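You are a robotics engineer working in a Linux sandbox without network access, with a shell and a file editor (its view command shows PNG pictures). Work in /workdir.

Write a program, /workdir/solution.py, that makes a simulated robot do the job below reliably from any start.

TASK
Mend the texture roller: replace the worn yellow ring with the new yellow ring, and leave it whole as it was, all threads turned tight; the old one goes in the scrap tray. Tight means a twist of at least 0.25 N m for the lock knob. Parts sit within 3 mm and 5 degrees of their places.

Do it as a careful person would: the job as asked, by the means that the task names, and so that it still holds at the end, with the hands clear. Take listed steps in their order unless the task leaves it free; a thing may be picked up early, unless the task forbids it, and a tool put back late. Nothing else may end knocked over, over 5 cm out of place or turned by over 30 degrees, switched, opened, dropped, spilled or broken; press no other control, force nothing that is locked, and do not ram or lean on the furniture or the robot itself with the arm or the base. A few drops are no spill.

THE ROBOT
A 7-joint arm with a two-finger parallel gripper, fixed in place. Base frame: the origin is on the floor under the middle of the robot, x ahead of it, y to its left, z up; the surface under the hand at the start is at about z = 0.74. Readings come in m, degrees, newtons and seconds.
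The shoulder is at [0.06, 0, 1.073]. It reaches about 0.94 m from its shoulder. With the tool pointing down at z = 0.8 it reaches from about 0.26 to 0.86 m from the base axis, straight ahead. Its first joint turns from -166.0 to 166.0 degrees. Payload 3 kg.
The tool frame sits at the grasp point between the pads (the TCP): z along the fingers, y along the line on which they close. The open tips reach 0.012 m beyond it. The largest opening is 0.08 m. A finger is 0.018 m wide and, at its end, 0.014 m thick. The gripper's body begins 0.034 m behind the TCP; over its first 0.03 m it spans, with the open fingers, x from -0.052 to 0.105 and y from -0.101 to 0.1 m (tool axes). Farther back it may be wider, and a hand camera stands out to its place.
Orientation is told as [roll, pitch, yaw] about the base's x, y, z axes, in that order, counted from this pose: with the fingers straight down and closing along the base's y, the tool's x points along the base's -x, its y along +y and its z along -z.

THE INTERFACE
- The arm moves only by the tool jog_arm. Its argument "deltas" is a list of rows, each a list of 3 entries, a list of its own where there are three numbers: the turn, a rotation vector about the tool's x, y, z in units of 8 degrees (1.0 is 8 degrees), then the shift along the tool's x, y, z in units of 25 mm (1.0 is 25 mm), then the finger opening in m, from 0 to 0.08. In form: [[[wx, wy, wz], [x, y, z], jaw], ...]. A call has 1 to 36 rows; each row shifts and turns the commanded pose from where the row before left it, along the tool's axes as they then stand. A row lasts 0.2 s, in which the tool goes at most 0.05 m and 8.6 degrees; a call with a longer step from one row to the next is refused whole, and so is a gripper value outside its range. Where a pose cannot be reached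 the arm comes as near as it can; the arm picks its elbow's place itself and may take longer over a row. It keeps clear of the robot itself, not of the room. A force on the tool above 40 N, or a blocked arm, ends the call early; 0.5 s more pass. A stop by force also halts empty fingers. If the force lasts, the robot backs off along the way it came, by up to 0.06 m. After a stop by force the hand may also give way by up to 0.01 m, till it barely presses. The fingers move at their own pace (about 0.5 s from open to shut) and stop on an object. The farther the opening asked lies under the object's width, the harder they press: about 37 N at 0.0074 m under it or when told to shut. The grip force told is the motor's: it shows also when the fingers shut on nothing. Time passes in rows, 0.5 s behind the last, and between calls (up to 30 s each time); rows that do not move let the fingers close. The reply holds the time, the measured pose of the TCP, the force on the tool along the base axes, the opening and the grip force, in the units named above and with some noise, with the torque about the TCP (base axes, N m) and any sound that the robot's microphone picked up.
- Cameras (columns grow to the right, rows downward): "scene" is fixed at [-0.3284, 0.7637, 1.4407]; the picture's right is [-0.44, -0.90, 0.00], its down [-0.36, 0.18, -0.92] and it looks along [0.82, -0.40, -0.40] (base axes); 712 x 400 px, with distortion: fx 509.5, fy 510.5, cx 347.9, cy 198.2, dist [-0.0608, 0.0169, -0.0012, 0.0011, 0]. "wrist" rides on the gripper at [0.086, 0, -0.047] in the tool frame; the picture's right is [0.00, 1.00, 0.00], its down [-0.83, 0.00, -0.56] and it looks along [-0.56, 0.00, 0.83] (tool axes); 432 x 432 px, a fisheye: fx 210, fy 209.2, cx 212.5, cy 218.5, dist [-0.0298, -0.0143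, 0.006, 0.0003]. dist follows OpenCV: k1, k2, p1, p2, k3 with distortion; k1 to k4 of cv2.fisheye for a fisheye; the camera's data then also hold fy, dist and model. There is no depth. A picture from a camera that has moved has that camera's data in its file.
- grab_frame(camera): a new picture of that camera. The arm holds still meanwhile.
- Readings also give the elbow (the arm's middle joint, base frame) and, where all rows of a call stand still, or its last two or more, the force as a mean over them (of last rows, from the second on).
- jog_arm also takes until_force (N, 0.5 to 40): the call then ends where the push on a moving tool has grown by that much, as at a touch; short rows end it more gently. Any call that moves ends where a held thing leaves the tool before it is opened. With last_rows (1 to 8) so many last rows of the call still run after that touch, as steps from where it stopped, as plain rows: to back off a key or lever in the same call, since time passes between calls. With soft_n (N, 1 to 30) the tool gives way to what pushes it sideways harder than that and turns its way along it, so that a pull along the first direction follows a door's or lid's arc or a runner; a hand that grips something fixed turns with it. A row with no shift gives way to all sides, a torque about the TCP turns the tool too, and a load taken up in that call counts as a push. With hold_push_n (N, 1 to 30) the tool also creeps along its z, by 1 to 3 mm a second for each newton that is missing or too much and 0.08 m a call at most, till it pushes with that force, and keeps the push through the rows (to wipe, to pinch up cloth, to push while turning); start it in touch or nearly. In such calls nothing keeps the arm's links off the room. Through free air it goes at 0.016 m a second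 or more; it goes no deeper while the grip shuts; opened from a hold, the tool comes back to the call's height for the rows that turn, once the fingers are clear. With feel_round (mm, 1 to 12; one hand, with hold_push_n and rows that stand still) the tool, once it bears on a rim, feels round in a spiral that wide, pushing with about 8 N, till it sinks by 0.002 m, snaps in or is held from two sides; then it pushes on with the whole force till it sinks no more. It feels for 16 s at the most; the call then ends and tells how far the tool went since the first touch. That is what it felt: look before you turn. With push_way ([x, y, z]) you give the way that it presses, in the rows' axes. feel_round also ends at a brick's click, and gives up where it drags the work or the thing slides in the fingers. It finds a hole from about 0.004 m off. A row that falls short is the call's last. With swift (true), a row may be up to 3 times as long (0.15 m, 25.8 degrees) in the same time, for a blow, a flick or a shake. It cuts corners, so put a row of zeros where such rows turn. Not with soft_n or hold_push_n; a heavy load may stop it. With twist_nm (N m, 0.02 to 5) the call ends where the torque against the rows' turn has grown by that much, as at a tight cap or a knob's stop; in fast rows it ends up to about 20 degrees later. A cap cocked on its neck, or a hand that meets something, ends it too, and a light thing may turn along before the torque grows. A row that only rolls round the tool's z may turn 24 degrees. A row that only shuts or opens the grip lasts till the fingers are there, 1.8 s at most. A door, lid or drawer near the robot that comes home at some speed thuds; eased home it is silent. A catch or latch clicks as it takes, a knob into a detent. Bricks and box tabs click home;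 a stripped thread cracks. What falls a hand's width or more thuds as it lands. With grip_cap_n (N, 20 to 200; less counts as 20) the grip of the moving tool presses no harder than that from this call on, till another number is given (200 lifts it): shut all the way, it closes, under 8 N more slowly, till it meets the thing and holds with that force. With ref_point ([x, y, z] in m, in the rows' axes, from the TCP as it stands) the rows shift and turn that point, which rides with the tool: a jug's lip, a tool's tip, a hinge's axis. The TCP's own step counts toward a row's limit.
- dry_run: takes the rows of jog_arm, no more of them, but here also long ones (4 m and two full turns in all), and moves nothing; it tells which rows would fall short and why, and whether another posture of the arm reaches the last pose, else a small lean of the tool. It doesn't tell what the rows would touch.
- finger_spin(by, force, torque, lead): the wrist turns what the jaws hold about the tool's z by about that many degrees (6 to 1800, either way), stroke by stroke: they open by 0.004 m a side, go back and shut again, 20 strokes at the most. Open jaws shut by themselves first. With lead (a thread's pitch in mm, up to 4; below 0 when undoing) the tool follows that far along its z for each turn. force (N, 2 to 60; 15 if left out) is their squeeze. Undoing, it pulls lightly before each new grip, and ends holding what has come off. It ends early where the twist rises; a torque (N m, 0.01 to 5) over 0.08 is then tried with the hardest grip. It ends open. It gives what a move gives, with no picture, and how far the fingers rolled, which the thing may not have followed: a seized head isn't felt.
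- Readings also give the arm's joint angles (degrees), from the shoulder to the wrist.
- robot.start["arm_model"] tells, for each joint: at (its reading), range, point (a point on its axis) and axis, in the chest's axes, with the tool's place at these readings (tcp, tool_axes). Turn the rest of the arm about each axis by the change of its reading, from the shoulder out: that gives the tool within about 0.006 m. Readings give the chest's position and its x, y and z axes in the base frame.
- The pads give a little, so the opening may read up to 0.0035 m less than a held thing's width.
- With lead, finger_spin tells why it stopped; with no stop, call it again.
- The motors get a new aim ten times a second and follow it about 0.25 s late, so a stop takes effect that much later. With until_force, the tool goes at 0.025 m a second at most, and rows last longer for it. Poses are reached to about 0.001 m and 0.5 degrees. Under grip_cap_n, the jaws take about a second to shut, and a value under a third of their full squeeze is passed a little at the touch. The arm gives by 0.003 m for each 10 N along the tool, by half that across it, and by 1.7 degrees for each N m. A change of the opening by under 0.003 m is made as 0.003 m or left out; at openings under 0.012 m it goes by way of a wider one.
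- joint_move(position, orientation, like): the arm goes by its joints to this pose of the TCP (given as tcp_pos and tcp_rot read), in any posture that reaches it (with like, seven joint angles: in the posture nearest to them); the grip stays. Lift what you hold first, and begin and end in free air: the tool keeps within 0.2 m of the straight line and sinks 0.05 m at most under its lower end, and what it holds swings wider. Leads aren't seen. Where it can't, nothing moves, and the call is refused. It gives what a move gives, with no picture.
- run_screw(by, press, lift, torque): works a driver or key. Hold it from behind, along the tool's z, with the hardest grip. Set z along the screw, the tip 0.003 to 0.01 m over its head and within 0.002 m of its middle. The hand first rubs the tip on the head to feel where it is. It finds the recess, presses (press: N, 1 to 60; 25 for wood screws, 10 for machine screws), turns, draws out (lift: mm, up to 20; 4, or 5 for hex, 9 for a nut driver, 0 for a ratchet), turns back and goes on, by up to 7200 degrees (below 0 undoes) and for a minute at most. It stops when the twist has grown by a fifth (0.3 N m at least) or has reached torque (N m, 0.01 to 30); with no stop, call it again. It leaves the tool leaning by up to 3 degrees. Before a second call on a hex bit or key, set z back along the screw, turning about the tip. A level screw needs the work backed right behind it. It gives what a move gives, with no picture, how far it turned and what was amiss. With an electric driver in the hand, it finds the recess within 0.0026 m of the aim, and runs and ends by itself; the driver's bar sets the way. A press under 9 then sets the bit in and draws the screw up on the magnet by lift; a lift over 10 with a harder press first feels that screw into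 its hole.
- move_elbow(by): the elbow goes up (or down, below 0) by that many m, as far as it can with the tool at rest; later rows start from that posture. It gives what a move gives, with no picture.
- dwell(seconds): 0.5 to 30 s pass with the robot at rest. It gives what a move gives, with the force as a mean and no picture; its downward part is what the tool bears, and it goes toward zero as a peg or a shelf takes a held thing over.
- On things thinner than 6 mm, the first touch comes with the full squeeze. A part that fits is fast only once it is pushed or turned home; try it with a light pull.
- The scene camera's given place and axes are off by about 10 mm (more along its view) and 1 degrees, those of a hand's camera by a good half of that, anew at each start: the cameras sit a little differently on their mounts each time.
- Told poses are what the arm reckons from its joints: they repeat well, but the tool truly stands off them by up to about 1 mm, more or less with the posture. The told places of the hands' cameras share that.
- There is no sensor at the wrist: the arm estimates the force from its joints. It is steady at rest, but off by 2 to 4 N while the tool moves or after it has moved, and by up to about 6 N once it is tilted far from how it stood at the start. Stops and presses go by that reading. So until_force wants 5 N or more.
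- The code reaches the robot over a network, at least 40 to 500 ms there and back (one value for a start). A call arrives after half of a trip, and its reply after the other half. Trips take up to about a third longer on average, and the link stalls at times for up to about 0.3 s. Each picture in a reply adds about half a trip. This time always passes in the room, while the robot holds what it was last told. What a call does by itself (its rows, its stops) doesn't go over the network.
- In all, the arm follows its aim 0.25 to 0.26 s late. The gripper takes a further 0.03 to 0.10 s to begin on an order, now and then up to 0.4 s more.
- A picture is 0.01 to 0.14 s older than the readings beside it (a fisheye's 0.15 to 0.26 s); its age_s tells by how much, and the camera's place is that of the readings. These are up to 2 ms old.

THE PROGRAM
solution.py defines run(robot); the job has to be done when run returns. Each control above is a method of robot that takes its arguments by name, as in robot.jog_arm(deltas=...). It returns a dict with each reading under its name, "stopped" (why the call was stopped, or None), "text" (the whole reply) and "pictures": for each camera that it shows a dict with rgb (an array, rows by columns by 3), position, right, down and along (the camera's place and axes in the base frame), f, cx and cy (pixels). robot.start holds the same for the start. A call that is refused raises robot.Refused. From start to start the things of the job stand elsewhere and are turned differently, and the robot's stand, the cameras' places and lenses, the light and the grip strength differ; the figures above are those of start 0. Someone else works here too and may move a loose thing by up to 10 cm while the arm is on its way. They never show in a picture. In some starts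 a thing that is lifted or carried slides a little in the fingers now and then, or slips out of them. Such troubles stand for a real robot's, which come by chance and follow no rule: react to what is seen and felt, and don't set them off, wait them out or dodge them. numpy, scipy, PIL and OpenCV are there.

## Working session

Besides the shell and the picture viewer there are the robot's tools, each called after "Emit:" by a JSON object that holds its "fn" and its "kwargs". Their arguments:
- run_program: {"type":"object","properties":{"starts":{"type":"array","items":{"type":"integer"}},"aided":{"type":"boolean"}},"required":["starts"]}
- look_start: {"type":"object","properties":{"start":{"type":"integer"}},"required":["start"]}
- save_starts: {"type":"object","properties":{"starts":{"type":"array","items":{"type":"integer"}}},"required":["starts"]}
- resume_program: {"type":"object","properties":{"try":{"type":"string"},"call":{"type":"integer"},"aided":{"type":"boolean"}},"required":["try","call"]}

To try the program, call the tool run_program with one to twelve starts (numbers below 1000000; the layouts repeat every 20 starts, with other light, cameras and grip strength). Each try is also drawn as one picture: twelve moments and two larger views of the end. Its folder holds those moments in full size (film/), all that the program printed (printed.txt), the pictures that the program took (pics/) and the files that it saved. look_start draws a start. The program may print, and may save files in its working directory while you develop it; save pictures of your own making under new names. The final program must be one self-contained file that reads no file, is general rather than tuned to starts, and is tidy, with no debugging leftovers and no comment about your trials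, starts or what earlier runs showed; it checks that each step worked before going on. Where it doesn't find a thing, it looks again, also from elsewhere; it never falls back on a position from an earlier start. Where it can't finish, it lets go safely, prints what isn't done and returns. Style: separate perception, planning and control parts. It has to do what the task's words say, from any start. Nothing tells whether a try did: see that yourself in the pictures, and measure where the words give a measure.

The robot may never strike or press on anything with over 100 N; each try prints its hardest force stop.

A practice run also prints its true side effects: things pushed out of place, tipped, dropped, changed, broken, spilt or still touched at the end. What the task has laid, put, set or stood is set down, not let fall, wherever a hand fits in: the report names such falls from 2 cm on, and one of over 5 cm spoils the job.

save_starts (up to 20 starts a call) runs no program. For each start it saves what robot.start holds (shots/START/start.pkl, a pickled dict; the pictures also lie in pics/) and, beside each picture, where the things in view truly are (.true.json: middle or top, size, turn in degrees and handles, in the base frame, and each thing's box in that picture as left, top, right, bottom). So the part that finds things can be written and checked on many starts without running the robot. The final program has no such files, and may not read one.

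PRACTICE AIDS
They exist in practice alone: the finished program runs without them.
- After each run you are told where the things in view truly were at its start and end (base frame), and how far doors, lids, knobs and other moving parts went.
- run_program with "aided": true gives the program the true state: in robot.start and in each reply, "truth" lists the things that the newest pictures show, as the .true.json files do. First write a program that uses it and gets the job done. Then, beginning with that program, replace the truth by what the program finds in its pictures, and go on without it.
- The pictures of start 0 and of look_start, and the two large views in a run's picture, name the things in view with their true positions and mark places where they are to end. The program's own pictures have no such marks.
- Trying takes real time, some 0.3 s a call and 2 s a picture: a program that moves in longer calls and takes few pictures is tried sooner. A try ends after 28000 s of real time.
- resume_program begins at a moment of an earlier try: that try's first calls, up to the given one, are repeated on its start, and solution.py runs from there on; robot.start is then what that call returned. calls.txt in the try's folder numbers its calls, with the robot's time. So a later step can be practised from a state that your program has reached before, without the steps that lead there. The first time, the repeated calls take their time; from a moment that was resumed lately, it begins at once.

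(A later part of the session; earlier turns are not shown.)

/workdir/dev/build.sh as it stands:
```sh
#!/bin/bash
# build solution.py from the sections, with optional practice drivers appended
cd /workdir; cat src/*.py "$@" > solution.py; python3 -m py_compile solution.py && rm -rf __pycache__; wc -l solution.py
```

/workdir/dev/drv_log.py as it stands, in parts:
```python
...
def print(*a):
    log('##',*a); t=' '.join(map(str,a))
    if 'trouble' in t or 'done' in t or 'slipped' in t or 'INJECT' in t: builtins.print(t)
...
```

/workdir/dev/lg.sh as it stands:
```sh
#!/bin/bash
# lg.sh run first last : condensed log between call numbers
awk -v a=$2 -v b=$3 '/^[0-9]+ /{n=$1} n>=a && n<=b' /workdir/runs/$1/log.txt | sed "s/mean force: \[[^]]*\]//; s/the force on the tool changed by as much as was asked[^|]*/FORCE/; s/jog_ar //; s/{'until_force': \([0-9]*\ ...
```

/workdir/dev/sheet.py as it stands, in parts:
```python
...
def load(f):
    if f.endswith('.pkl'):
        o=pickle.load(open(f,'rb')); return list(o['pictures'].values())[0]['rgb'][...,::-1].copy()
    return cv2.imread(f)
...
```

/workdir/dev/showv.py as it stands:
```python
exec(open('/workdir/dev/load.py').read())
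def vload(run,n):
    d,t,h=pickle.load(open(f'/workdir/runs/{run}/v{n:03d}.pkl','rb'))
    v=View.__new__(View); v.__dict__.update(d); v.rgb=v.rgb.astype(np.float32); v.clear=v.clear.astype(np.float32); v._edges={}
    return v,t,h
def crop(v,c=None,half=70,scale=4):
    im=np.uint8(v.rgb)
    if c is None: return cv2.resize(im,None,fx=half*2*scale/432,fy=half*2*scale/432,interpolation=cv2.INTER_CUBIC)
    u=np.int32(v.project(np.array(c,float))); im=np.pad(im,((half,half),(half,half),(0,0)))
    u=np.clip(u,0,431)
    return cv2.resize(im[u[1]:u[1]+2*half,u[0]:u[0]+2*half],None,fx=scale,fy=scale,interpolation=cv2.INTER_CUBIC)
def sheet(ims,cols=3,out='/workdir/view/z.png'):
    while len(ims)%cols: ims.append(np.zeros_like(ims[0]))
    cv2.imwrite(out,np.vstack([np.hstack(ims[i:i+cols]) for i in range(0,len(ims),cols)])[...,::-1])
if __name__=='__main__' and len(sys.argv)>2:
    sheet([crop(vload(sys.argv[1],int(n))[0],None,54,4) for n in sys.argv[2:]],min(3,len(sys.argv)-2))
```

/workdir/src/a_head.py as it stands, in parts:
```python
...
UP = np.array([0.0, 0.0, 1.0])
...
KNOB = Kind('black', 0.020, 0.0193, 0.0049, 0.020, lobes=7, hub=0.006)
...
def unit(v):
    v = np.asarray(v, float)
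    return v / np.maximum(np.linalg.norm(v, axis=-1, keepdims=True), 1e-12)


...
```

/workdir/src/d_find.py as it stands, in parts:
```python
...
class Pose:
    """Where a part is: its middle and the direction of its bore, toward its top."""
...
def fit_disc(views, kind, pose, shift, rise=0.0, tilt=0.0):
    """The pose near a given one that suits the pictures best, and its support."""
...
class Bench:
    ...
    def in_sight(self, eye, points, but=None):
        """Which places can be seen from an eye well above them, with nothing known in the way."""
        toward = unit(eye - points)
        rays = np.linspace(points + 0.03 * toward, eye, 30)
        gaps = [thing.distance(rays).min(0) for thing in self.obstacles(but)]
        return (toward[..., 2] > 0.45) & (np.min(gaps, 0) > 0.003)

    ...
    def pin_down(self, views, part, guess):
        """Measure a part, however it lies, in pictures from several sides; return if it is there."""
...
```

```bash
cd /workdir && cat > dev/t13.py <<'EOF'
__name__='x'
exec(open('/workdir/dev/showv.py').read())
import time
run='010_start4'
b=pickle.load(open(f'/workdir/dev/bench4.pkl','rb'))
part=b.stack[8]; b.stack=b.stack[:8]; b.loose=[part]
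vs=[vload(run,n)[0] for n in (327,331)]
c=np.array([0.482, -0.439, 0.75])
sheet([crop(vs[0],None,54,4),crop(vs[0],c,36,6),crop(vs[1],c,36,6)])
g=Pose(np.array([ 0.4797, -0.4423,  0.7513]),unit([0.3,0,1]))
print(b.pin_down(vs,part,g),part.pose)
for a in (UP,-UP):
    for V in ([vs[0]],[vs[1]],vs): print('   ',a,fit_disc(V,KNOB,Pose(c,a),0.002,0.003,0.05))
print([v.origin for v in vs])
EOF
python3 dev/t13.py 2>&1 | cut -c1-330
```

```text
True Pose(centre=array([ 0.4817, -0.4388,  0.75  ]), axis=array([-0., -0., -1.]))
    [0. 0. 1.] (Pose(centre=array([ 0.4805, -0.4396,  0.7457]), axis=array([0.117 , 0.2866, 0.9509])), 0.5328627659404093)
    [0. 0. 1.] (Pose(centre=array([ 0.4816, -0.4396,  0.7482]), axis=array([0.0275, 0.1452, 0.989 ])), 0.2950163481471987)
    [0. 0. 1.] (Pose(centre=array([ 0.4805, -0.441 ,  0.7492]), axis=array([0.1036, 0.2415, 0.9648])), 0.4232777178111719)
    [-0. -0. -1.] (Pose(centre=array([ 0.4815, -0.4371,  0.7465]), axis=array([-0.0097, -0.0561, -0.9984])), 0.4796536773283609)
    [-0. -0. -1.] (Pose(centre=array([ 0.4825, -0.4382,  0.7487]), axis=array([-0.0082, -0.0117, -0.9999])), 0.5491108467732692)
    [-0. -0. -1.] (Pose(centre=array([ 0.4818, -0.4387,  0.7499]), axis=array([-0.0049, -0.0128, -0.9999])), 0.4980373036017549)
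[array([ 0.4431, -0.6047,  1.114 ]), array([ 0.4166, -0.4996,  0.8675])]
```

View /workdir/view/z.png

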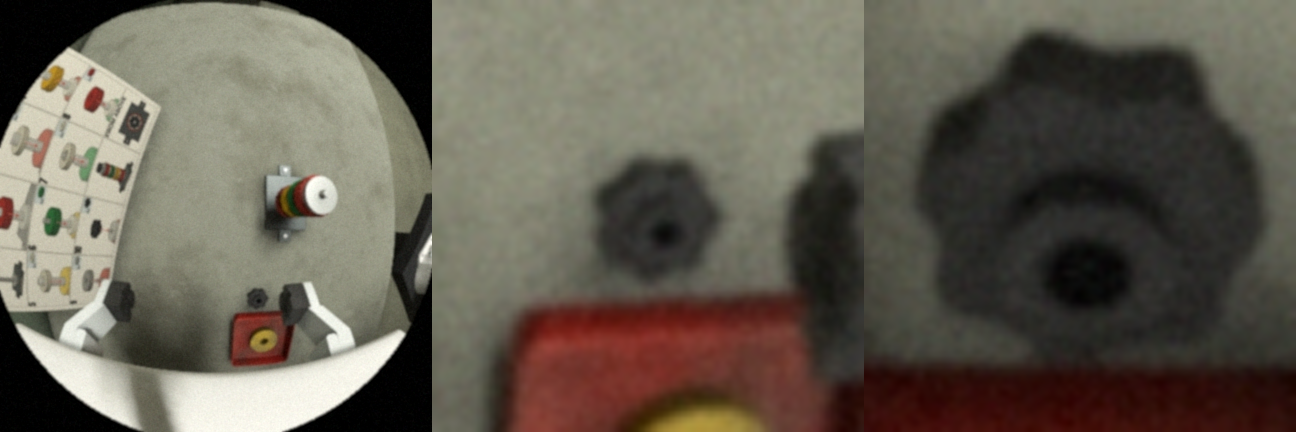

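```bash
cd /workdir && sed -i 's/rays = np.linspace(points + 0.03 \* toward, eye, 30)/rays = np.linspace(points + 0.03 * toward, eye, 48)/' src/d_find.py && dev/build.sh dev/drv_log.py
```

```text
1908 solution.py
```

Emit:
{"fn": "run_program", "kwargs": {"starts": [18,5,4,2], "aided": true}}

```text
start 18: the program ran to its end; ended at 974 s after 307 calls; force stops 0; side effects: none; picture: runs/013_start18/film.png
truly, at the start (base frame, m): red ring middle [0.655, 0.05, 0.776], turned -90.0 degrees; white spacer middle [0.655, 0.05, 0.79], turned -90.0 degrees; new yellow ring middle [0.819, -0.015, 0.75], turned 102.0 degrees; white spacer middle [0.655, 0.05, 0.819], turned -90.0 degrees; green ring middle [0.655, 0.05, 0.834], turned -90.0 degrees; white spacer middle [0.655, 0.05, 0.848], turned -90.0 degrees; red ring middle [0.655, 0.05, 0.863], turned -90.0 degrees; end flange middle [0.655, 0.05, 0.878], turned -90.0 degrees; lock knob middle [0.655, 0.05, 0.893], turned -90.0 degrees; worn yellow ring middle [0.655, 0.05, 0.805], turned -90.0 degrees; scrap tray top [0.685, 0.32, 0.744], turned -90.0 degrees
truly, at the end (base frame, m): red ring middle [0.655, 0.05, 0.776], turned -90.0 degrees; white spacer middle [0.655, 0.05, 0.79], turned -90.0 degrees; new yellow ring middle [0.655, 0.05, 0.805], turned 144.0 degrees; white spacer middle [0.655, 0.05, 0.819], turned -45.0 degrees; green ring middle [0.655, 0.05, 0.834], turned -105.0 degrees; white spacer middle [0.655, 0.05, 0.848], turned -89.0 degrees; red ring middle [0.655, 0.05, 0.863], turned -74.0 degrees; end flange middle [0.655, 0.051, 0.878], turned -90.0 degrees; lock knob middle [0.655, 0.05, 0.893], turned -103.0 degrees; worn yellow ring middle [0.683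, 0.322, 0.754], turned 165.0 degrees; scrap tray top [0.685, 0.32, 0.744], turned -90.0 degrees; scrap tray middle [0.685, 0.32, 0.757], turned -90.0 degrees
done

start 5: the program ran to its end; ended at 1053 s after 330 calls; force stops 0; side effects: none; picture: runs/013_start5/film.png
truly, at the start (base frame, m): red ring middle [0.35, 0.655, 0.776], turned 0.0 degrees; white spacer middle [0.35, 0.655, 0.79], turned 0.0 degrees; new yellow ring middle [0.323, 0.771, 0.75], turned 64.0 degrees; white spacer middle [0.35, 0.655, 0.819], turned 0.0 degrees; green ring middle [0.35, 0.655, 0.834], turned 0.0 degrees; white spacer middle [0.35, 0.655, 0.848], turned 0.0 degrees; red ring middle [0.35, 0.655, 0.863], turned 0.0 degrees; end flange middle [0.35, 0.655, 0.878], turned 0.0 degrees; lock knob middle [0.35, 0.655, 0.893], turned 0.0 degrees; worn yellow ring middle [0.35, 0.655, 0.805], turned 0.0 degrees; scrap tray top [0.08, 0.685, 0.744], turned 0.0 degrees
truly, at the end (base frame, m): red ring middle [0.35, 0.655, 0.776], turned 0.0 degrees; white spacer middle [0.35, 0.655, 0.79], turned 0.0 degrees; new yellow ring middle [0.35, 0.655, 0.805], turned 49.0 degrees; white spacer middle [0.35, 0.655, 0.819], turned -16.0 degrees; green ring middle [0.35, 0.655, 0.834], turned -16.0 degrees; white spacer middle [0.35, 0.655, 0.848], turned -70.0 degrees; red ring middle [0.35, 0.655, 0.863], turned -160.0 degrees; end flange middle [0.35, 0.655, 0.878], turned -115.0 degrees; lock knob middle [0.35, 0.655, 0.893], turned -30.0 degrees; worn yellow ring middle [0.081, 0.688, 0.754], turned 106.0 degrees; scrap tray top [0.08, 0.685, 0.744], turned 0.0 degrees; scrap tray middle [0.08, 0.685, 0.757], turned 0.0 degrees; leaflet middle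 [0.44, 0.97, 0.873], turned 10.0 degrees
done

start 4: the program ran to its end; ended at 1046 s after 344 calls; force stops 0; side effects: none; picture: runs/013_start4/film.png
truly, at the start (base frame, m): red ring middle [0.322, -0.534, 0.776], turned -135.0 degrees; white spacer middle [0.322, -0.534, 0.79], turned -135.0 degrees; new yellow ring middle [0.368, -0.654, 0.75], turned 145.0 degrees; white spacer middle [0.322, -0.534, 0.819], turned -135.0 degrees; green ring middle [0.322, -0.534, 0.834], turned -135.0 degrees; white spacer middle [0.322, -0.534, 0.848], turned -135.0 degrees; red ring middle [0.322, -0.534, 0.863], turned -135.0 degrees; end flange middle [0.322, -0.534, 0.878], turned -135.0 degrees; lock knob middle [0.322, -0.534, 0.893], turned -135.0 degrees; worn yellow ring middle [0.322, -0.534, 0.805], turned -135.0 degrees; scrap tray top [0.534, -0.364, 0.744], turned -135.0 degrees
truly, at the end (base frame, m): red ring middle [0.322, -0.533, 0.776], turned -135.0 degrees; white spacer middle [0.322, -0.533, 0.79], turned -135.0 degrees; new yellow ring middle [0.322, -0.534, 0.805], turned 162.0 degrees; white spacer middle [0.322, -0.534, 0.819], turned -91.0 degrees; green ring middle [0.322, -0.534, 0.834], turned 150.0 degrees; white spacer middle [0.321, -0.533, 0.848], turned -90.0 degrees; red ring middle [0.322, -0.534, 0.863], turned 165.0 degrees; end flange middle [0.322, -0.534, 0.878], turned 179.0 degrees; lock knob middle [0.322, -0.534, 0.893], turned -156.0 degrees; worn yellow ring middle [0.532, -0.361, 0.754], turned 135.0 degrees; scrap tray top [0.534, -0.364, 0.744], turned -135.0 degrees; scrap tray middle [0.534, -0.364, 0.757], turned -135.0 degrees
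  the worn yellow ring has slipped out of the fingers
done

start 2: the program ran to its end; ended at 993 s after 304 calls; force stops 0; side effects: none; picture: runs/013_start2/film.png
truly, at the start (base frame, m): red ring middle [0.357, 0.569, 0.776], turned -45.0 degrees; white spacer middle [0.357, 0.569, 0.79], turned -45.0 degrees; new yellow ring middle [0.684, 0.446, 0.75], turned 119.0 degrees; white spacer middle [0.357, 0.569, 0.819], turned -45.0 degrees; green ring middle [0.357, 0.569, 0.834], turned -45.0 degrees; white spacer middle [0.357, 0.569, 0.848], turned -45.0 degrees; red ring middle [0.357, 0.569, 0.863], turned -45.0 degrees; end flange middle [0.357, 0.569, 0.878], turned -45.0 degrees; lock knob middle [0.357, 0.569, 0.893], turned -45.0 degrees; worn yellow ring middle [0.357, 0.569, 0.805], turned -45.0 degrees; scrap tray top [0.188, 0.781, 0.744], turned -45.0 degrees
truly, at the end (base frame, m): red ring middle [0.357, 0.57, 0.776], turned -45.0 degrees; white spacer middle [0.357, 0.57, 0.79], turned -45.0 degrees; new yellow ring middle [0.358, 0.569, 0.805], turned 118.0 degrees; white spacer middle [0.357, 0.57, 0.819], turned -60.0 degrees; green ring middle [0.358, 0.57, 0.834], turned -30.0 degrees; white spacer middle [0.357, 0.57, 0.848], turned -30.0 degrees; red ring middle [0.358, 0.57, 0.863], turned -60.0 degrees; end flange middle [0.358, 0.569, 0.878], turned -45.0 degrees; lock knob middle [0.357, 0.569, 0.893], turned -78.0 degrees; worn yellow ring middle [0.188, 0.787, 0.754], turned 60.0 degrees; scrap tray top [0.188, 0.781, 0.744], turned -45.0 degrees; scrap tray middle [0.188, 0.781, 0.757], turned -45.0 degrees
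done
```

View /workdir/runs/013_start18/film.png

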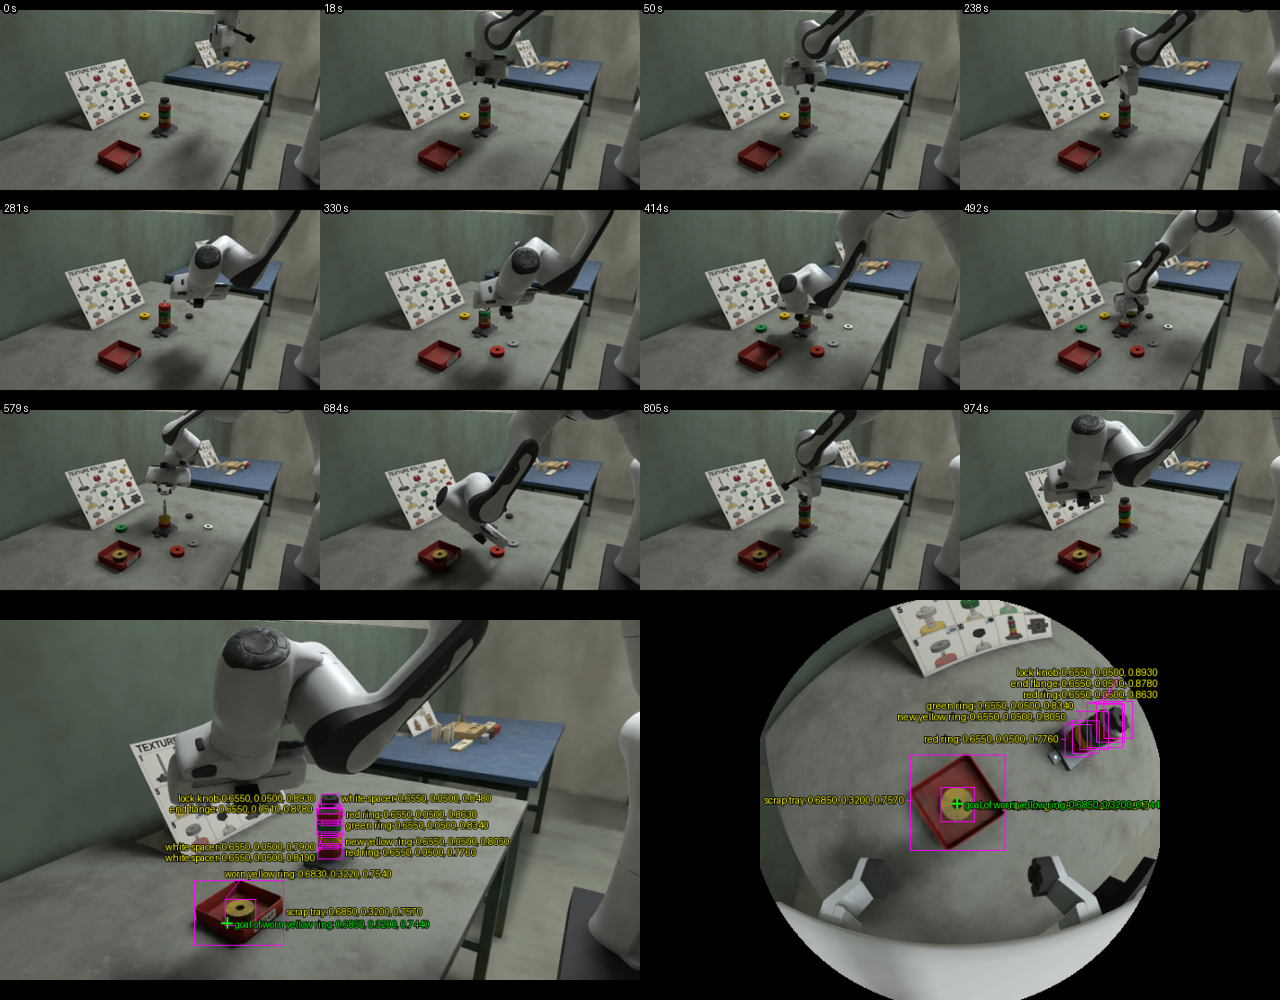

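```bash
cd /workdir; grep -n "turn the lock knob tight" runs/013_start18/log.txt; dev/lg.sh 013_start18 270 310 230
```

```text
384:## turn the lock knob tight
270 1  t735 [0.6537,0.0525,0.9174] [-0.4,45.7,104.5] F [-1.1,-1.5,-1.2] w 0.0461   
271 20 uf6 t739 [0.6542,0.0533,0.8893] [-0.3,45.7,104.5] F [-1.4,0.4,1.8] w 0.0461 stopped in row 17: FORCE
272 1  t740 [0.6542,0.0533,0.8893] [-0.3,45.7,104.5] F [-1.3,0.4,1.5] w 0.0621   
## put on the lock knob
     reach grip [-135.    0.] cost 0.32 [ 0.618 -0.136  0.756] [-22.  37.   7. 119. -10.  25. -51.] 
273 2  t742 [0.6535,0.0533,0.9402] [-0.3,45.7,104.6] F [1.4,0.4,-0.1] w 0.0621   
274 11  t745 [0.6176,-0.1357,0.9404] [0.3,-0.1,44.8] F [0.5,-2.8,0.5] w 0.065   
275 5  t746 [0.6175,-0.1366,0.8165] [0.2,0.0,44.8] F [1.6,-1.9,2.5] w 0.065   
277 PICTURE [-11.  28.  -3. 122.   3.  30. -61.]
278 16 uf6 t752 [0.6173,-0.1364,0.756] [0.2,0.0,44.8] F [0.3,-3.9,2.6] w 0.065   
279 1  t753 [0.6176,-0.1351,0.756] [-0.2,0.1,45.4] F [-0.2,-3.0,2.0] w 0.065   
280 1 {'grip_cap_n': 40} t756 [0.6174,-0.135,0.7557] [-0.1,0.1,45.2] F [-0.1,-2.4,1.4] w 0.0389   
281 7  t758 [0.6175,-0.1352,0.9395] [0.0,0.1,45.2] F [0.1,-0.7,-1.0] w 0.0389   
     reach carry [240.215   0.1  ] cost 1.27 [0.654 0.05  0.911] [  0.  20.   5. 117.  -3.  43. -54.] 
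282 7  t760 [0.654,0.0489,0.9396] [0.0,0.1,60.2] F [1.2,-2.6,-2.3] w 0.0389   
284 PICTURE [ -0.  17.   5. 116.  -2.  47. -54.]
     fit_disc look_at_hold black 0.56 moved [ 0.7  1.9 -0.3] tilt 0.1 lock knob err [ 0.5  1.  -0.4] tilt 0 
     fit_disc look_at_hold black 0.57 moved [ 0.2  0.2 -0.1] tilt 0.4 lock knob err [ 0.7  1.2 -0.6] tilt 0 
285 1  t764 [0.6531,0.0467,0.9157] [0.0,0.0,60.2] F [1.2,-2.6,-0.7] w 0.0389   
286 1  t766 [0.6533,0.0481,0.9162] [0.0,0.1,60.2] F [0.1,-3.1,0.0] w 0.0389   
287 15 uf6 t768 [0.6537,0.0483,0.9104] [0.0,0.1,60.2] F [0.9,-0.9,0.9] w 0.0389 stopped in row 10: FORCE
288 4 {'feel_round': 4,'hold_push_n': 8} t774 [0.6551,0.0499,0.9075] [0.0,0.1,60.4] F [0.4,-2.0,1.6] w 0.0389 stopped in row 4: it sank and bears again,or is held from two sides; the commanded pose is now the measured one |the too
289 finger 0 {'by': 540.0,'lead': 1.5,'force': 25,'torque': 0.5} t805 [0.6547,0.0508,0.9053] [-0.2,0.2,-119.6] F [-2.2,-2.7,0.9] w 0.06  |fingers rolled: 540.0|strokes: 4 [ 31.  23. -28. 116.  16.  44. 114.]
## turn the lock knob tight
290 1 uf8 t806 [0.6545,0.0493,0.9022] [-0.2,0.2,-119.6] F [-1.9,-2.7,2.2] w 0.06   
291 finger 0 {'by': 900.0,'lead': 1.5,'force': 25,'torque': 0.5} t870 [0.655,0.0497,0.8981] [0.1,0.7,-120.4] F [-0.7,-2.2,1.6] w 0.0597  |fingers rolled: 900.0|strokes: 6 [ 31.  24. -28. 117.  17.  42. 114.]
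292 1 uf8 t871 [0.6541,0.0489,0.902] [-0.3,-0.1,-120.4] F [-1.0,-3.4,0.1] w 0.0597   
293 1  t872 [0.6549,0.0503,0.9022] [0.5,0.1,-120.4] F [-0.6,-3.6,0.8] w 0.0597   
294 finger 0 {'by': 900.0,'lead': 1.5,'force': 25,'torque': 0.5} t942 [0.6552,0.05,0.8997] [0.0,0.6,60.5] F [-0.5,-2.8,2.5] w 0.0589 the twist at the wrist rose to the torque asked for |fingers rolled: 757.0|strokes: 7 [  8.  21. 
295 1 uf8 t943 [0.6553,0.05,0.9] [-0.3,0.1,60.5] F [-1.1,-2.7,2.6] w 0.0589   
296 finger 0 {'by': 90.0,'lead': 1.5,'force': 25,'torque': 0.5} t955 [0.6553,0.05,0.8996] [0.0,0.2,56.5] F [0.5,-2.6,1.5] w 0.0592 the twist at the wrist rose to the torque asked for |fingers rolled: 1.0|strokes: 2 [  8.  21.  -3.
## look the work over
     reach looks_down [266.5  35. ] cost 0.24 [0.51  0.178 0.982] [ 32.   7.  -0. 123. -29.  74. -40.] 
297 2  t957 [0.655,0.0503,0.9403] [0.0,0.2,56.5] F [-0.9,-2.4,1.5] w 0.0592   
298 7  t959 [0.5092,0.1779,0.9813] [-0.3,35.1,86.8] F [-1.7,-3.9,2.2] w 0.08   
300 PICTURE [ 27.   7.   5. 124. -30.  74. -40.]
     reach looks_down [251.815  35.   ] cost 0.09 [ 0.537 -0.018  0.982] [ 15.   4.  -6. 128. -33.  69. -46.] 
301 7  t963 [0.5383,-0.0181,0.9822] [0.0,34.9,72.0] F [-1.0,-1.7,1.6] w 0.08   
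303 PICTURE [ 15.   4.  -6. 128. -33.  69. -46.]
     fit_disc knob_is_home black 0.38 moved [-0.4  0.7  0.1] tilt 0.0 lock knob err [-0.6  0.3  0.1] tilt 0 
     knob_is_home True 
     reach looks_down [327.015  35.   ] cost 0.26 [0.647 0.345 0.952] [ 28.  27.   9. 104. -52.  49. -76.] 
304 13  t970 [0.6462,0.3459,0.952] [0.3,35.3,147.5] F [-1.7,-2.2,-0.1] w 0.08   
306 PICTURE [ 28.  27.  10. 104. -53.  49. -76.]
     find_tray [0.6874 0.3209 0.74  ] 0.4 
     spot_part worn yellow ring: ['[0.6826 0.3221 0.75  ] tilt 0 worn yellow ring err [-0.4  0.1 -4. ] tilt 0'] 
307 2  t974 [0.6457,0.346,0.9898] [0.0,35.3,147.3] F [0.2,-0.7,-0.3] w 0.08   
## done
```

Emit:
{"fn": "run_program", "kwargs": {"starts": [100,101,103,106,107,108,111,112,114,116,117,119], "aided": true}}

```text
start 100: the program ran to its end; ended at 1065 s after 322 calls; force stops 0; side effects: none; picture: runs/014_start100/film.png
truly, at the start (base frame, m): red ring middle [0.781, 0.216, 0.776], turned -45.0 degrees; white spacer middle [0.781, 0.216, 0.79], turned -45.0 degrees; new yellow ring middle [0.865, 0.35, 0.75], turned 142.0 degrees; white spacer middle [0.781, 0.216, 0.819], turned -45.0 degrees; green ring middle [0.781, 0.216, 0.834], turned -45.0 degrees; white spacer middle [0.781, 0.216, 0.848], turned -45.0 degrees; red ring middle [0.781, 0.216, 0.863], turned -45.0 degrees; end flange middle [0.781, 0.216, 0.878], turned -45.0 degrees; lock knob middle [0.781, 0.216, 0.893], turned -45.0 degrees; worn yellow ring middle [0.781, 0.216, 0.805], turned -45.0 degrees; scrap tray top [0.612, 0.428, 0.744], turned -45.0 degrees
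truly, at the end (base frame, m): red ring middle [0.782, 0.216, 0.776], turned -45.0 degrees; white spacer middle [0.782, 0.216, 0.79], turned -45.0 degrees; new yellow ring middle [0.781, 0.215, 0.805], turned 112.0 degrees; white spacer middle [0.781, 0.215, 0.819], turned -60.0 degrees; green ring middle [0.782, 0.216, 0.834], turned -45.0 degrees; white spacer middle [0.781, 0.216, 0.848], turned -31.0 degrees; red ring middle [0.781, 0.216, 0.863], turned -61.0 degrees; end flange middle [0.781, 0.215, 0.878], turned -30.0 degrees; lock knob middle [0.781, 0.216, 0.893], turned -70.0 degrees; worn yellow ring middle [0.611, 0.428, 0.754], turned 120.0 degrees; scrap tray top [0.612, 0.428, 0.744], turned -45.0 degrees; scrap tray middle [0.612, 0.428, 0.757], turned -45.0 degrees
done

start 101: the program ran to its end; ended at 1127 s after 368 calls; force stops 0; side effects: none; picture: runs/014_start101/film.png
truly, at the start (base frame, m): red ring middle [0.3, 0.755, 0.776], turned 0.0 degrees; white spacer middle [0.3, 0.755, 0.79], turned 0.0 degrees; new yellow ring middle [0.417, 0.71, 0.75], turned 29.0 degrees; white spacer middle [0.3, 0.755, 0.819], turned 0.0 degrees; green ring middle [0.3, 0.755, 0.834], turned 0.0 degrees; white spacer middle [0.3, 0.755, 0.848], turned 0.0 degrees; red ring middle [0.3, 0.755, 0.863], turned 0.0 degrees; end flange middle [0.3, 0.755, 0.878], turned 0.0 degrees; lock knob middle [0.3, 0.755, 0.893], turned 0.0 degrees; worn yellow ring middle [0.3, 0.755, 0.805], turned 0.0 degrees; scrap tray top [0.03, 0.785, 0.744], turned 0.0 degrees
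truly, at the end (base frame, m): red ring middle [0.3, 0.755, 0.776], turned 0.0 degrees; white spacer middle [0.3, 0.755, 0.79], turned 0.0 degrees; new yellow ring middle [0.3, 0.755, 0.805], turned 29.0 degrees; white spacer middle [0.3, 0.755, 0.819], turned -30.0 degrees; green ring middle [0.3, 0.755, 0.834], turned -30.0 degrees; white spacer middle [0.3, 0.754, 0.848], turned 30.0 degrees; red ring middle [0.3, 0.755, 0.863], turned -75.0 degrees; end flange middle [0.301, 0.756, 0.878], turned -60.0 degrees; lock knob middle [0.3, 0.755, 0.893], turned 151.0 degrees; worn yellow ring middle [0.027, 0.781, 0.754], turned -165.0 degrees; scrap tray top [0.03, 0.785, 0.744], turned 0.0 degrees; scrap tray middle [0.03, 0.785, 0.757], turned 0.0 degrees
  trouble: the upper red ring did not come to rest at the expected height
  the middle spacer has slipped out of the fingers
  the end flange has slipped out of the fingers
done

start 103: the program ran to its end; ended at 964 s after 308 calls; force stops 0; side effects: none; picture: runs/014_start103/film.png
truly, at the start (base frame, m): red ring middle [0.357, 0.569, 0.776], turned -45.0 degrees; white spacer middle [0.357, 0.569, 0.79], turned -45.0 degrees; new yellow ring middle [0.283, 0.448, 0.75], turned 57.0 degrees; white spacer middle [0.357, 0.569, 0.819], turned -45.0 degrees; green ring middle [0.357, 0.569, 0.834], turned -45.0 degrees; white spacer middle [0.357, 0.569, 0.848], turned -45.0 degrees; red ring middle [0.357, 0.569, 0.863], turned -45.0 degrees; end flange middle [0.357, 0.569, 0.878], turned -45.0 degrees; lock knob middle [0.357, 0.569, 0.893], turned -45.0 degrees; worn yellow ring middle [0.357, 0.569, 0.805], turned -45.0 degrees; scrap tray top [0.188, 0.781, 0.744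], turned -45.0 degrees
truly, at the end (base frame, m): red ring middle [0.357, 0.569, 0.776], turned -45.0 degrees; white spacer middle [0.357, 0.569, 0.79], turned -45.0 degrees; new yellow ring middle [0.357, 0.569, 0.805], turned 56.0 degrees; white spacer middle [0.358, 0.569, 0.819], turned -45.0 degrees; green ring middle [0.358, 0.569, 0.834], turned -75.0 degrees; white spacer middle [0.357, 0.569, 0.848], turned -45.0 degrees; red ring middle [0.357, 0.569, 0.863], turned -30.0 degrees; end flange middle [0.358, 0.57, 0.878], turned -60.0 degrees; lock knob middle [0.357, 0.569, 0.893], turned -83.0 degrees; worn yellow ring middle [0.185, 0.78, 0.754], turned 150.0 degrees; scrap tray top [0.188, 0.781, 0.744], turned -45.0 degrees; scrap tray middle [0.188, 0.781, 0.757], turned -45.0 degrees; leaflet middle [0.529, 0.821, 0.873], turned -35.0 degrees
done

start 106: the program ran to its end; ended at 931 s after 311 calls; force stops 0; side effects: none; picture: runs/014_start106/film.png
truly, at the start (base frame, m): red ring middle [0.555, -0.2, 0.776], turned -90.0 degrees; white spacer middle [0.555, -0.2, 0.79], turned -90.0 degrees; new yellow ring middle [0.557, -0.335, 0.75], turned -59.0 degrees; white spacer middle [0.555, -0.2, 0.819], turned -90.0 degrees; green ring middle [0.555, -0.2, 0.834], turned -90.0 degrees; white spacer middle [0.555, -0.2, 0.848], turned -90.0 degrees; red ring middle [0.555, -0.2, 0.863], turned -90.0 degrees; end flange middle [0.555, -0.2, 0.878], turned -90.0 degrees; lock knob middle [0.555, -0.2, 0.893], turned -90.0 degrees; worn yellow ring middle [0.555, -0.2, 0.805], turned -90.0 degrees; scrap tray top [0.585, 0.07, 0.744], turned -90.0 degrees
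truly, at the end (base frame, m): red ring middle [0.555, -0.2, 0.776], turned -90.0 degrees; white spacer middle [0.555, -0.2, 0.79], turned -90.0 degrees; new yellow ring middle [0.556, -0.2, 0.805], turned -40.0 degrees; white spacer middle [0.555, -0.2, 0.819], turned 0.0 degrees; green ring middle [0.555, -0.2, 0.834], turned -75.0 degrees; white spacer middle [0.554, -0.2, 0.848], turned -123.0 degrees; red ring middle [0.555, -0.2, 0.863], turned -90.0 degrees; end flange middle [0.556, -0.199, 0.878], turned -90.0 degrees; lock knob middle [0.555, -0.2, 0.893], turned -101.0 degrees; worn yellow ring middle [0.582, 0.067, 0.754], turned -45.0 degrees; scrap tray top [0.585, 0.07, 0.744], turned -90.0 degrees; scrap tray middle [0.585, 0.07, 0.757], turned -90.0 degrees
  the end flange has slipped out of the fingers
done

start 107: the program ran to its end; ended at 1410 s after 359 calls; force stops 0; side effects: none; picture: runs/014_start107/film.png
truly, at the start (base frame, m): red ring middle [0.755, -0.2, 0.776], turned -90.0 degrees; white spacer middle [0.755, -0.2, 0.79], turned -90.0 degrees; new yellow ring middle [0.631, -0.096, 0.75], turned -174.0 degrees; white spacer middle [0.755, -0.2, 0.819], turned -90.0 degrees; green ring middle [0.755, -0.2, 0.834], turned -90.0 degrees; white spacer middle [0.755, -0.2, 0.848], turned -90.0 degrees; red ring middle [0.755, -0.2, 0.863], turned -90.0 degrees; end flange middle [0.755, -0.2, 0.878], turned -90.0 degrees; lock knob middle [0.755, -0.2, 0.893], turned -90.0 degrees; worn yellow ring middle [0.755, -0.2, 0.805], turned -90.0 degrees; scrap tray top [0.785, 0.07, 0.744], turned -90.0 degrees
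truly, at the end (base frame, m): red ring middle [0.755, -0.2, 0.776], turned -90.0 degrees; white spacer middle [0.755, -0.2, 0.79], turned -90.0 degrees; new yellow ring middle [0.755, -0.2, 0.805], turned 169.0 degrees; white spacer middle [0.755, -0.2, 0.819], turned -90.0 degrees; green ring middle [0.755, -0.2, 0.834], turned -124.0 degrees; white spacer middle [0.756, -0.2, 0.848], turned -154.0 degrees; red ring middle [0.756, -0.2, 0.863], turned -65.0 degrees; end flange middle [0.755, -0.2, 0.878], turned -141.0 degrees; lock knob middle [0.755, -0.2, 0.893], turned 178.0 degrees; worn yellow ring middle [0.78, 0.072, 0.754], turned 90.0 degrees; scrap tray top [0.785, 0.07, 0.744], turned -90.0 degrees; scrap tray middle [0.785, 0.07, 0.757], turned -90.0 degrees; leaflet middle [1.14, -0.134, 0.873], turned -82.0 degrees
  trouble: the lock knob did not get tight
done

start 108: the program ran to its end; ended at 922 s after 297 calls; force stops 0; side effects: none; picture: runs/014_start108/film.png
truly, at the start (base frame, m): red ring middle [0.569, 0.357, 0.776], turned -45.0 degrees; white spacer middle [0.569, 0.357, 0.79], turned -45.0 degrees; new yellow ring middle [0.79, 0.123, 0.75], turned 174.0 degrees; white spacer middle [0.569, 0.357, 0.819], turned -45.0 degrees; green ring middle [0.569, 0.357, 0.834], turned -45.0 degrees; white spacer middle [0.569, 0.357, 0.848], turned -45.0 degrees; red ring middle [0.569, 0.357, 0.863], turned -45.0 degrees; end flange middle [0.569, 0.357, 0.878], turned -45.0 degrees; lock knob middle [0.569, 0.357, 0.893], turned -45.0 degrees; worn yellow ring middle [0.569, 0.357, 0.805], turned -45.0 degrees; scrap tray top [0.4, 0.569, 0.744], turned -45.0 degrees
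truly, at the end (base frame, m): red ring middle [0.569, 0.357, 0.776], turned -45.0 degrees; white spacer middle [0.569, 0.358, 0.79], turned -45.0 degrees; new yellow ring middle [0.569, 0.357, 0.805], turned -126.0 degrees; white spacer middle [0.569, 0.358, 0.819], turned -91.0 degrees; green ring middle [0.569, 0.358, 0.834], turned 45.0 degrees; white spacer middle [0.57, 0.357, 0.848], turned -15.0 degrees; red ring middle [0.57, 0.357, 0.863], turned -45.0 degrees; end flange middle [0.569, 0.358, 0.878], turned -45.0 degrees; lock knob middle [0.569, 0.357, 0.893], turned -37.0 degrees; worn yellow ring middle [0.398, 0.569, 0.754], turned 150.0 degrees; scrap tray top [0.4, 0.569, 0.744], turned -45.0 degrees; scrap tray middle [0.4, 0.569, 0.757], turned -45.0 degrees; leaflet middle [0.712, 0.677, 0.873], turned -64.0 degrees
done

start 111: the program ran to its end; ended at 1045 s after 309 calls; force stops 0; side effects: none; picture: runs/014_start111/film.png
truly, at the start (base frame, m): red ring middle [0.25, 0.755, 0.776], turned 0.0 degrees; white spacer middle [0.25, 0.755, 0.79], turned 0.0 degrees; new yellow ring middle [0.322, 0.663, 0.75], turned 78.0 degrees; white spacer middle [0.25, 0.755, 0.819], turned 0.0 degrees; green ring middle [0.25, 0.755, 0.834], turned 0.0 degrees; white spacer middle [0.25, 0.755, 0.848], turned 0.0 degrees; red ring middle [0.25, 0.755, 0.863], turned 0.0 degrees; end flange middle [0.25, 0.755, 0.878], turned 0.0 degrees; lock knob middle [0.25, 0.755, 0.893], turned 0.0 degrees; worn yellow ring middle [0.25, 0.755, 0.805], turned 0.0 degrees; scrap tray top [-0.02, 0.785, 0.744], turned 0.0 degrees
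truly, at the end (base frame, m): red ring middle [0.25, 0.755, 0.776], turned 0.0 degrees; white spacer middle [0.25, 0.755, 0.79], turned 0.0 degrees; new yellow ring middle [0.25, 0.755, 0.805], turned 77.0 degrees; white spacer middle [0.25, 0.756, 0.819], turned 14.0 degrees; green ring middle [0.25, 0.755, 0.834], turned 0.0 degrees; white spacer middle [0.25, 0.754, 0.848], turned -9.0 degrees; red ring middle [0.25, 0.755, 0.863], turned 15.0 degrees; end flange middle [0.25, 0.756, 0.878], turned 0.0 degrees; lock knob middle [0.25, 0.755, 0.893], turned -15.0 degrees; worn yellow ring middle [-0.017, 0.784, 0.754], turned 0.0 degrees; scrap tray top [-0.02, 0.785, 0.744], turned 0.0 degrees; scrap tray middle [-0.02, 0.785, 0.757], turned 0.0 degrees
done

start 112: the program ran to its end; ended at 1029 s after 370 calls; force stops 0; side effects: none; picture: runs/014_start112/film.png
truly, at the start (base frame, m): red ring middle [0.251, -0.604, 0.776], turned -135.0 degrees; white spacer middle [0.251, -0.604, 0.79], turned -135.0 degrees; new yellow ring middle [0.211, -0.524, 0.75], turned 44.0 degrees; white spacer middle [0.251, -0.604, 0.819], turned -135.0 degrees; green ring middle [0.251, -0.604, 0.834], turned -135.0 degrees; white spacer middle [0.251, -0.604, 0.848], turned -135.0 degrees; red ring middle [0.251, -0.604, 0.863], turned -135.0 degrees; end flange middle [0.251, -0.604, 0.878], turned -135.0 degrees; lock knob middle [0.251, -0.604, 0.893], turned -135.0 degrees; worn yellow ring middle [0.251, -0.604, 0.805], turned -135.0 degrees; scrap tray top [0.463, -0.435, 0.744], turned -135.0 degrees; scrap tray middle [0.463, -0.435, 0.757], turned -135.0 degrees
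truly, at the end (base frame, m): red ring middle [0.251, -0.604, 0.776], turned -136.0 degrees; white spacer middle [0.251, -0.604, 0.79], turned -136.0 degrees; new yellow ring middle [0.252, -0.604, 0.805], turned 46.0 degrees; white spacer middle [0.252, -0.605, 0.819], turned -104.0 degrees; green ring middle [0.252, -0.605, 0.834], turned -135.0 degrees; white spacer middle [0.251, -0.604, 0.848], turned -120.0 degrees; red ring middle [0.251, -0.605, 0.863], turned -150.0 degrees; end flange middle [0.251, -0.604, 0.878], turned -135.0 degrees; worn yellow ring middle [0.464, -0.432, 0.754], turned 91.0 degrees; scrap tray top [0.463, -0.435, 0.744], turned -135.0 degrees; scrap tray middle [0.463, -0.435, 0.757], turned -135.0 degrees; leaflet middle [0.489, -0.87, 0.873], turned -133.0 degrees
  the lock knob has slipped out of the fingers
  the lock knob has slipped out of the fingers
  the worn yellow ring has slipped out of the fingers
  the new yellow ring has slipped out of the fingers
  trouble: the lock knob is out of reach
  trouble: the lock knob is out of reach
  trouble: the lock knob is out of reach
  trouble: the lock knob is out of reach
  trouble: the lock knob is out of reach
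not done: put on the lock knob

start 114: the program ran to its end; ended at 915 s after 301 calls; force stops 0; side effects: none; picture: runs/014_start114/film.png
truly, at the start (base frame, m): red ring middle [0.25, 0.655, 0.776], turned 0.0 degrees; white spacer middle [0.25, 0.655, 0.79], turned 0.0 degrees; new yellow ring middle [0.489, 0.634, 0.75], turned 27.0 degrees; white spacer middle [0.25, 0.655, 0.819], turned 0.0 degrees; green ring middle [0.25, 0.655, 0.834], turned 0.0 degrees; white spacer middle [0.25, 0.655, 0.848], turned 0.0 degrees; red ring middle [0.25, 0.655, 0.863], turned 0.0 degrees; end flange middle [0.25, 0.655, 0.878], turned 0.0 degrees; lock knob middle [0.25, 0.655, 0.893], turned 0.0 degrees; worn yellow ring middle [0.25, 0.655, 0.805], turned 0.0 degrees; scrap tray top [-0.02, 0.685, 0.744], turned 0.0 degrees
truly, at the end (base frame, m): red ring middle [0.25, 0.655, 0.776], turned 0.0 degrees; white spacer middle [0.25, 0.655, 0.79], turned 0.0 degrees; new yellow ring middle [0.251, 0.655, 0.805], turned 28.0 degrees; white spacer middle [0.25, 0.655, 0.819], turned 30.0 degrees; green ring middle [0.251, 0.655, 0.834], turned -15.0 degrees; white spacer middle [0.251, 0.655, 0.848], turned 15.0 degrees; red ring middle [0.25, 0.655, 0.863], turned 0.0 degrees; end flange middle [0.251, 0.655, 0.878], turned 0.0 degrees; lock knob middle [0.25, 0.655, 0.893], turned 5.0 degrees; worn yellow ring middle [-0.023, 0.682, 0.754], turned 45.0 degrees; scrap tray top [-0.02, 0.685, 0.744], turned 0.0 degrees; scrap tray middle [-0.02, 0.685, 0.757], turned 0.0 degrees
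done

start 116: the program ran to its end; ended at 990 s after 311 calls; force stops 0; side effects: none; picture: runs/014_start116/film.png
truly, at the start (base frame, m): red ring middle [0.64, 0.357, 0.776], turned -45.0 degrees; white spacer middle [0.64, 0.357, 0.79], turned -45.0 degrees; new yellow ring middle [0.754, 0.225, 0.75], turned -27.0 degrees; white spacer middle [0.64, 0.357, 0.819], turned -45.0 degrees; green ring middle [0.64, 0.357, 0.834], turned -45.0 degrees; white spacer middle [0.64, 0.357, 0.848], turned -45.0 degrees; red ring middle [0.64, 0.357, 0.863], turned -45.0 degrees; end flange middle [0.64, 0.357, 0.878], turned -45.0 degrees; lock knob middle [0.64, 0.357, 0.893], turned -45.0 degrees; worn yellow ring middle [0.64, 0.357, 0.805], turned -45.0 degrees; scrap tray top [0.47, 0.569, 0.744], turned -45.0 degrees
truly, at the end (base frame, m): red ring middle [0.64, 0.357, 0.776], turned -45.0 degrees; white spacer middle [0.64, 0.357, 0.79], turned -45.0 degrees; new yellow ring middle [0.639, 0.357, 0.805], turned 4.0 degrees; white spacer middle [0.64, 0.358, 0.819], turned -17.0 degrees; green ring middle [0.64, 0.357, 0.834], turned -75.0 degrees; white spacer middle [0.641, 0.357, 0.848], turned -60.0 degrees; red ring middle [0.641, 0.357, 0.863], turned -45.0 degrees; end flange middle [0.641, 0.357, 0.878], turned -45.0 degrees; lock knob middle [0.64, 0.357, 0.893], turned -37.0 degrees; worn yellow ring middle [0.472, 0.567, 0.754], turned 15.0 degrees; scrap tray top [0.47, 0.569, 0.744], turned -45.0 degrees; scrap tray middle [0.47, 0.569, 0.757], turned -45.0 degrees
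done

start 117: the program ran to its end; ended at 903 s after 302 calls; force stops 0; side effects: none; picture: runs/014_start117/film.png
truly, at the start (base frame, m): red ring middle [0.35, 0.705, 0.776], turned 0.0 degrees; white spacer middle [0.35, 0.705, 0.79], turned 0.0 degrees; new yellow ring middle [0.267, 0.576, 0.75], turned 135.0 degrees; white spacer middle [0.35, 0.705, 0.819], turned 0.0 degrees; green ring middle [0.35, 0.705, 0.834], turned 0.0 degrees; white spacer middle [0.35, 0.705, 0.848], turned 0.0 degrees; red ring middle [0.35, 0.705, 0.863], turned 0.0 degrees; end flange middle [0.35, 0.705, 0.878], turned 0.0 degrees; lock knob middle [0.35, 0.705, 0.893], turned 0.0 degrees; worn yellow ring middle [0.35, 0.705, 0.805], turned 0.0 degrees; scrap tray top [0.08, 0.735, 0.744], turned 0.0 degrees
truly, at the end (base frame, m): red ring middle [0.35, 0.705, 0.776], turned 0.0 degrees; white spacer middle [0.35, 0.705, 0.79], turned 0.0 degrees; new yellow ring middle [0.35, 0.705, 0.805], turned 150.0 degrees; white spacer middle [0.35, 0.705, 0.819], turned 0.0 degrees; green ring middle [0.35, 0.705, 0.834], turned 16.0 degrees; white spacer middle [0.35, 0.705, 0.848], turned 1.0 degrees; red ring middle [0.35, 0.705, 0.863], turned 0.0 degrees; end flange middle [0.349, 0.705, 0.878], turned 0.0 degrees; lock knob middle [0.35, 0.705, 0.893], turned -22.0 degrees; worn yellow ring middle [0.079, 0.731, 0.754], turned 22.0 degrees; scrap tray top [0.08, 0.735, 0.744], turned 0.0 degrees; scrap tray middle [0.08, 0.735, 0.757], turned 0.0 degrees; leaflet middle [0.308, 1.04, 0.873], turned -2.0 degrees
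done

start 119: the program ran to its end; ended at 420 s after 117 calls; force stops 0; side effects: roll flange on the floor; picture: runs/014_start119/film.png
truly, at the start (base frame, m): red ring middle [0.711, 0.286, 0.776], turned -45.0 degrees; white spacer middle [0.711, 0.286, 0.79], turned -45.0 degrees; new yellow ring middle [0.722, 0.063, 0.75], turned 8.0 degrees; white spacer middle [0.711, 0.286, 0.819], turned -45.0 degrees; green ring middle [0.711, 0.286, 0.834], turned -45.0 degrees; white spacer middle [0.711, 0.286, 0.848], turned -45.0 degrees; red ring middle [0.711, 0.286, 0.863], turned -45.0 degrees; end flange middle [0.711, 0.286, 0.878], turned -45.0 degrees; lock knob middle [0.711, 0.286, 0.893], turned -45.0 degrees; worn yellow ring middle [0.711, 0.286, 0.805], turned -45.0 degrees; scrap tray top [0.541, 0.498, 0.744], turned -45.0 degrees
truly, at the end (base frame, m): red ring middle [0.711, 0.286, 0.776], turned -45.0 degrees; white spacer middle [0.711, 0.286, 0.79], turned -45.0 degrees; new yellow ring middle [0.722, 0.063, 0.75], turned 8.0 degrees; white spacer middle [0.711, 0.286, 0.819], turned -45.0 degrees; green ring middle [0.711, 0.286, 0.834], turned -45.0 degrees; white spacer middle [0.711, 0.287, 0.848], turned -44.0 degrees; red ring middle [0.711, 0.287, 0.863], turned -44.0 degrees; lock knob middle [0.552, 0.225, 0.75], turned -1.0 degrees; worn yellow ring middle [0.711, 0.286, 0.805], turned -45.0 degrees; scrap tray top [0.54, 0.474, 0.744], turned -57.0 degrees; scrap tray middle [0.54, 0.474, 0.757], turned -57.0 degrees; leaflet middle [0.953, 0.585, 0.873], turned -62.0 degrees
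  the end flange has slipped out of the fingers
  trouble: the fingers did not close on the end flange
  trouble: the end flange is out of reach
  trouble: the end flange is out of reach
  trouble: the end flange is out of reach
  trouble: the end flange is out of reach
not done: lay the end flange straight
```

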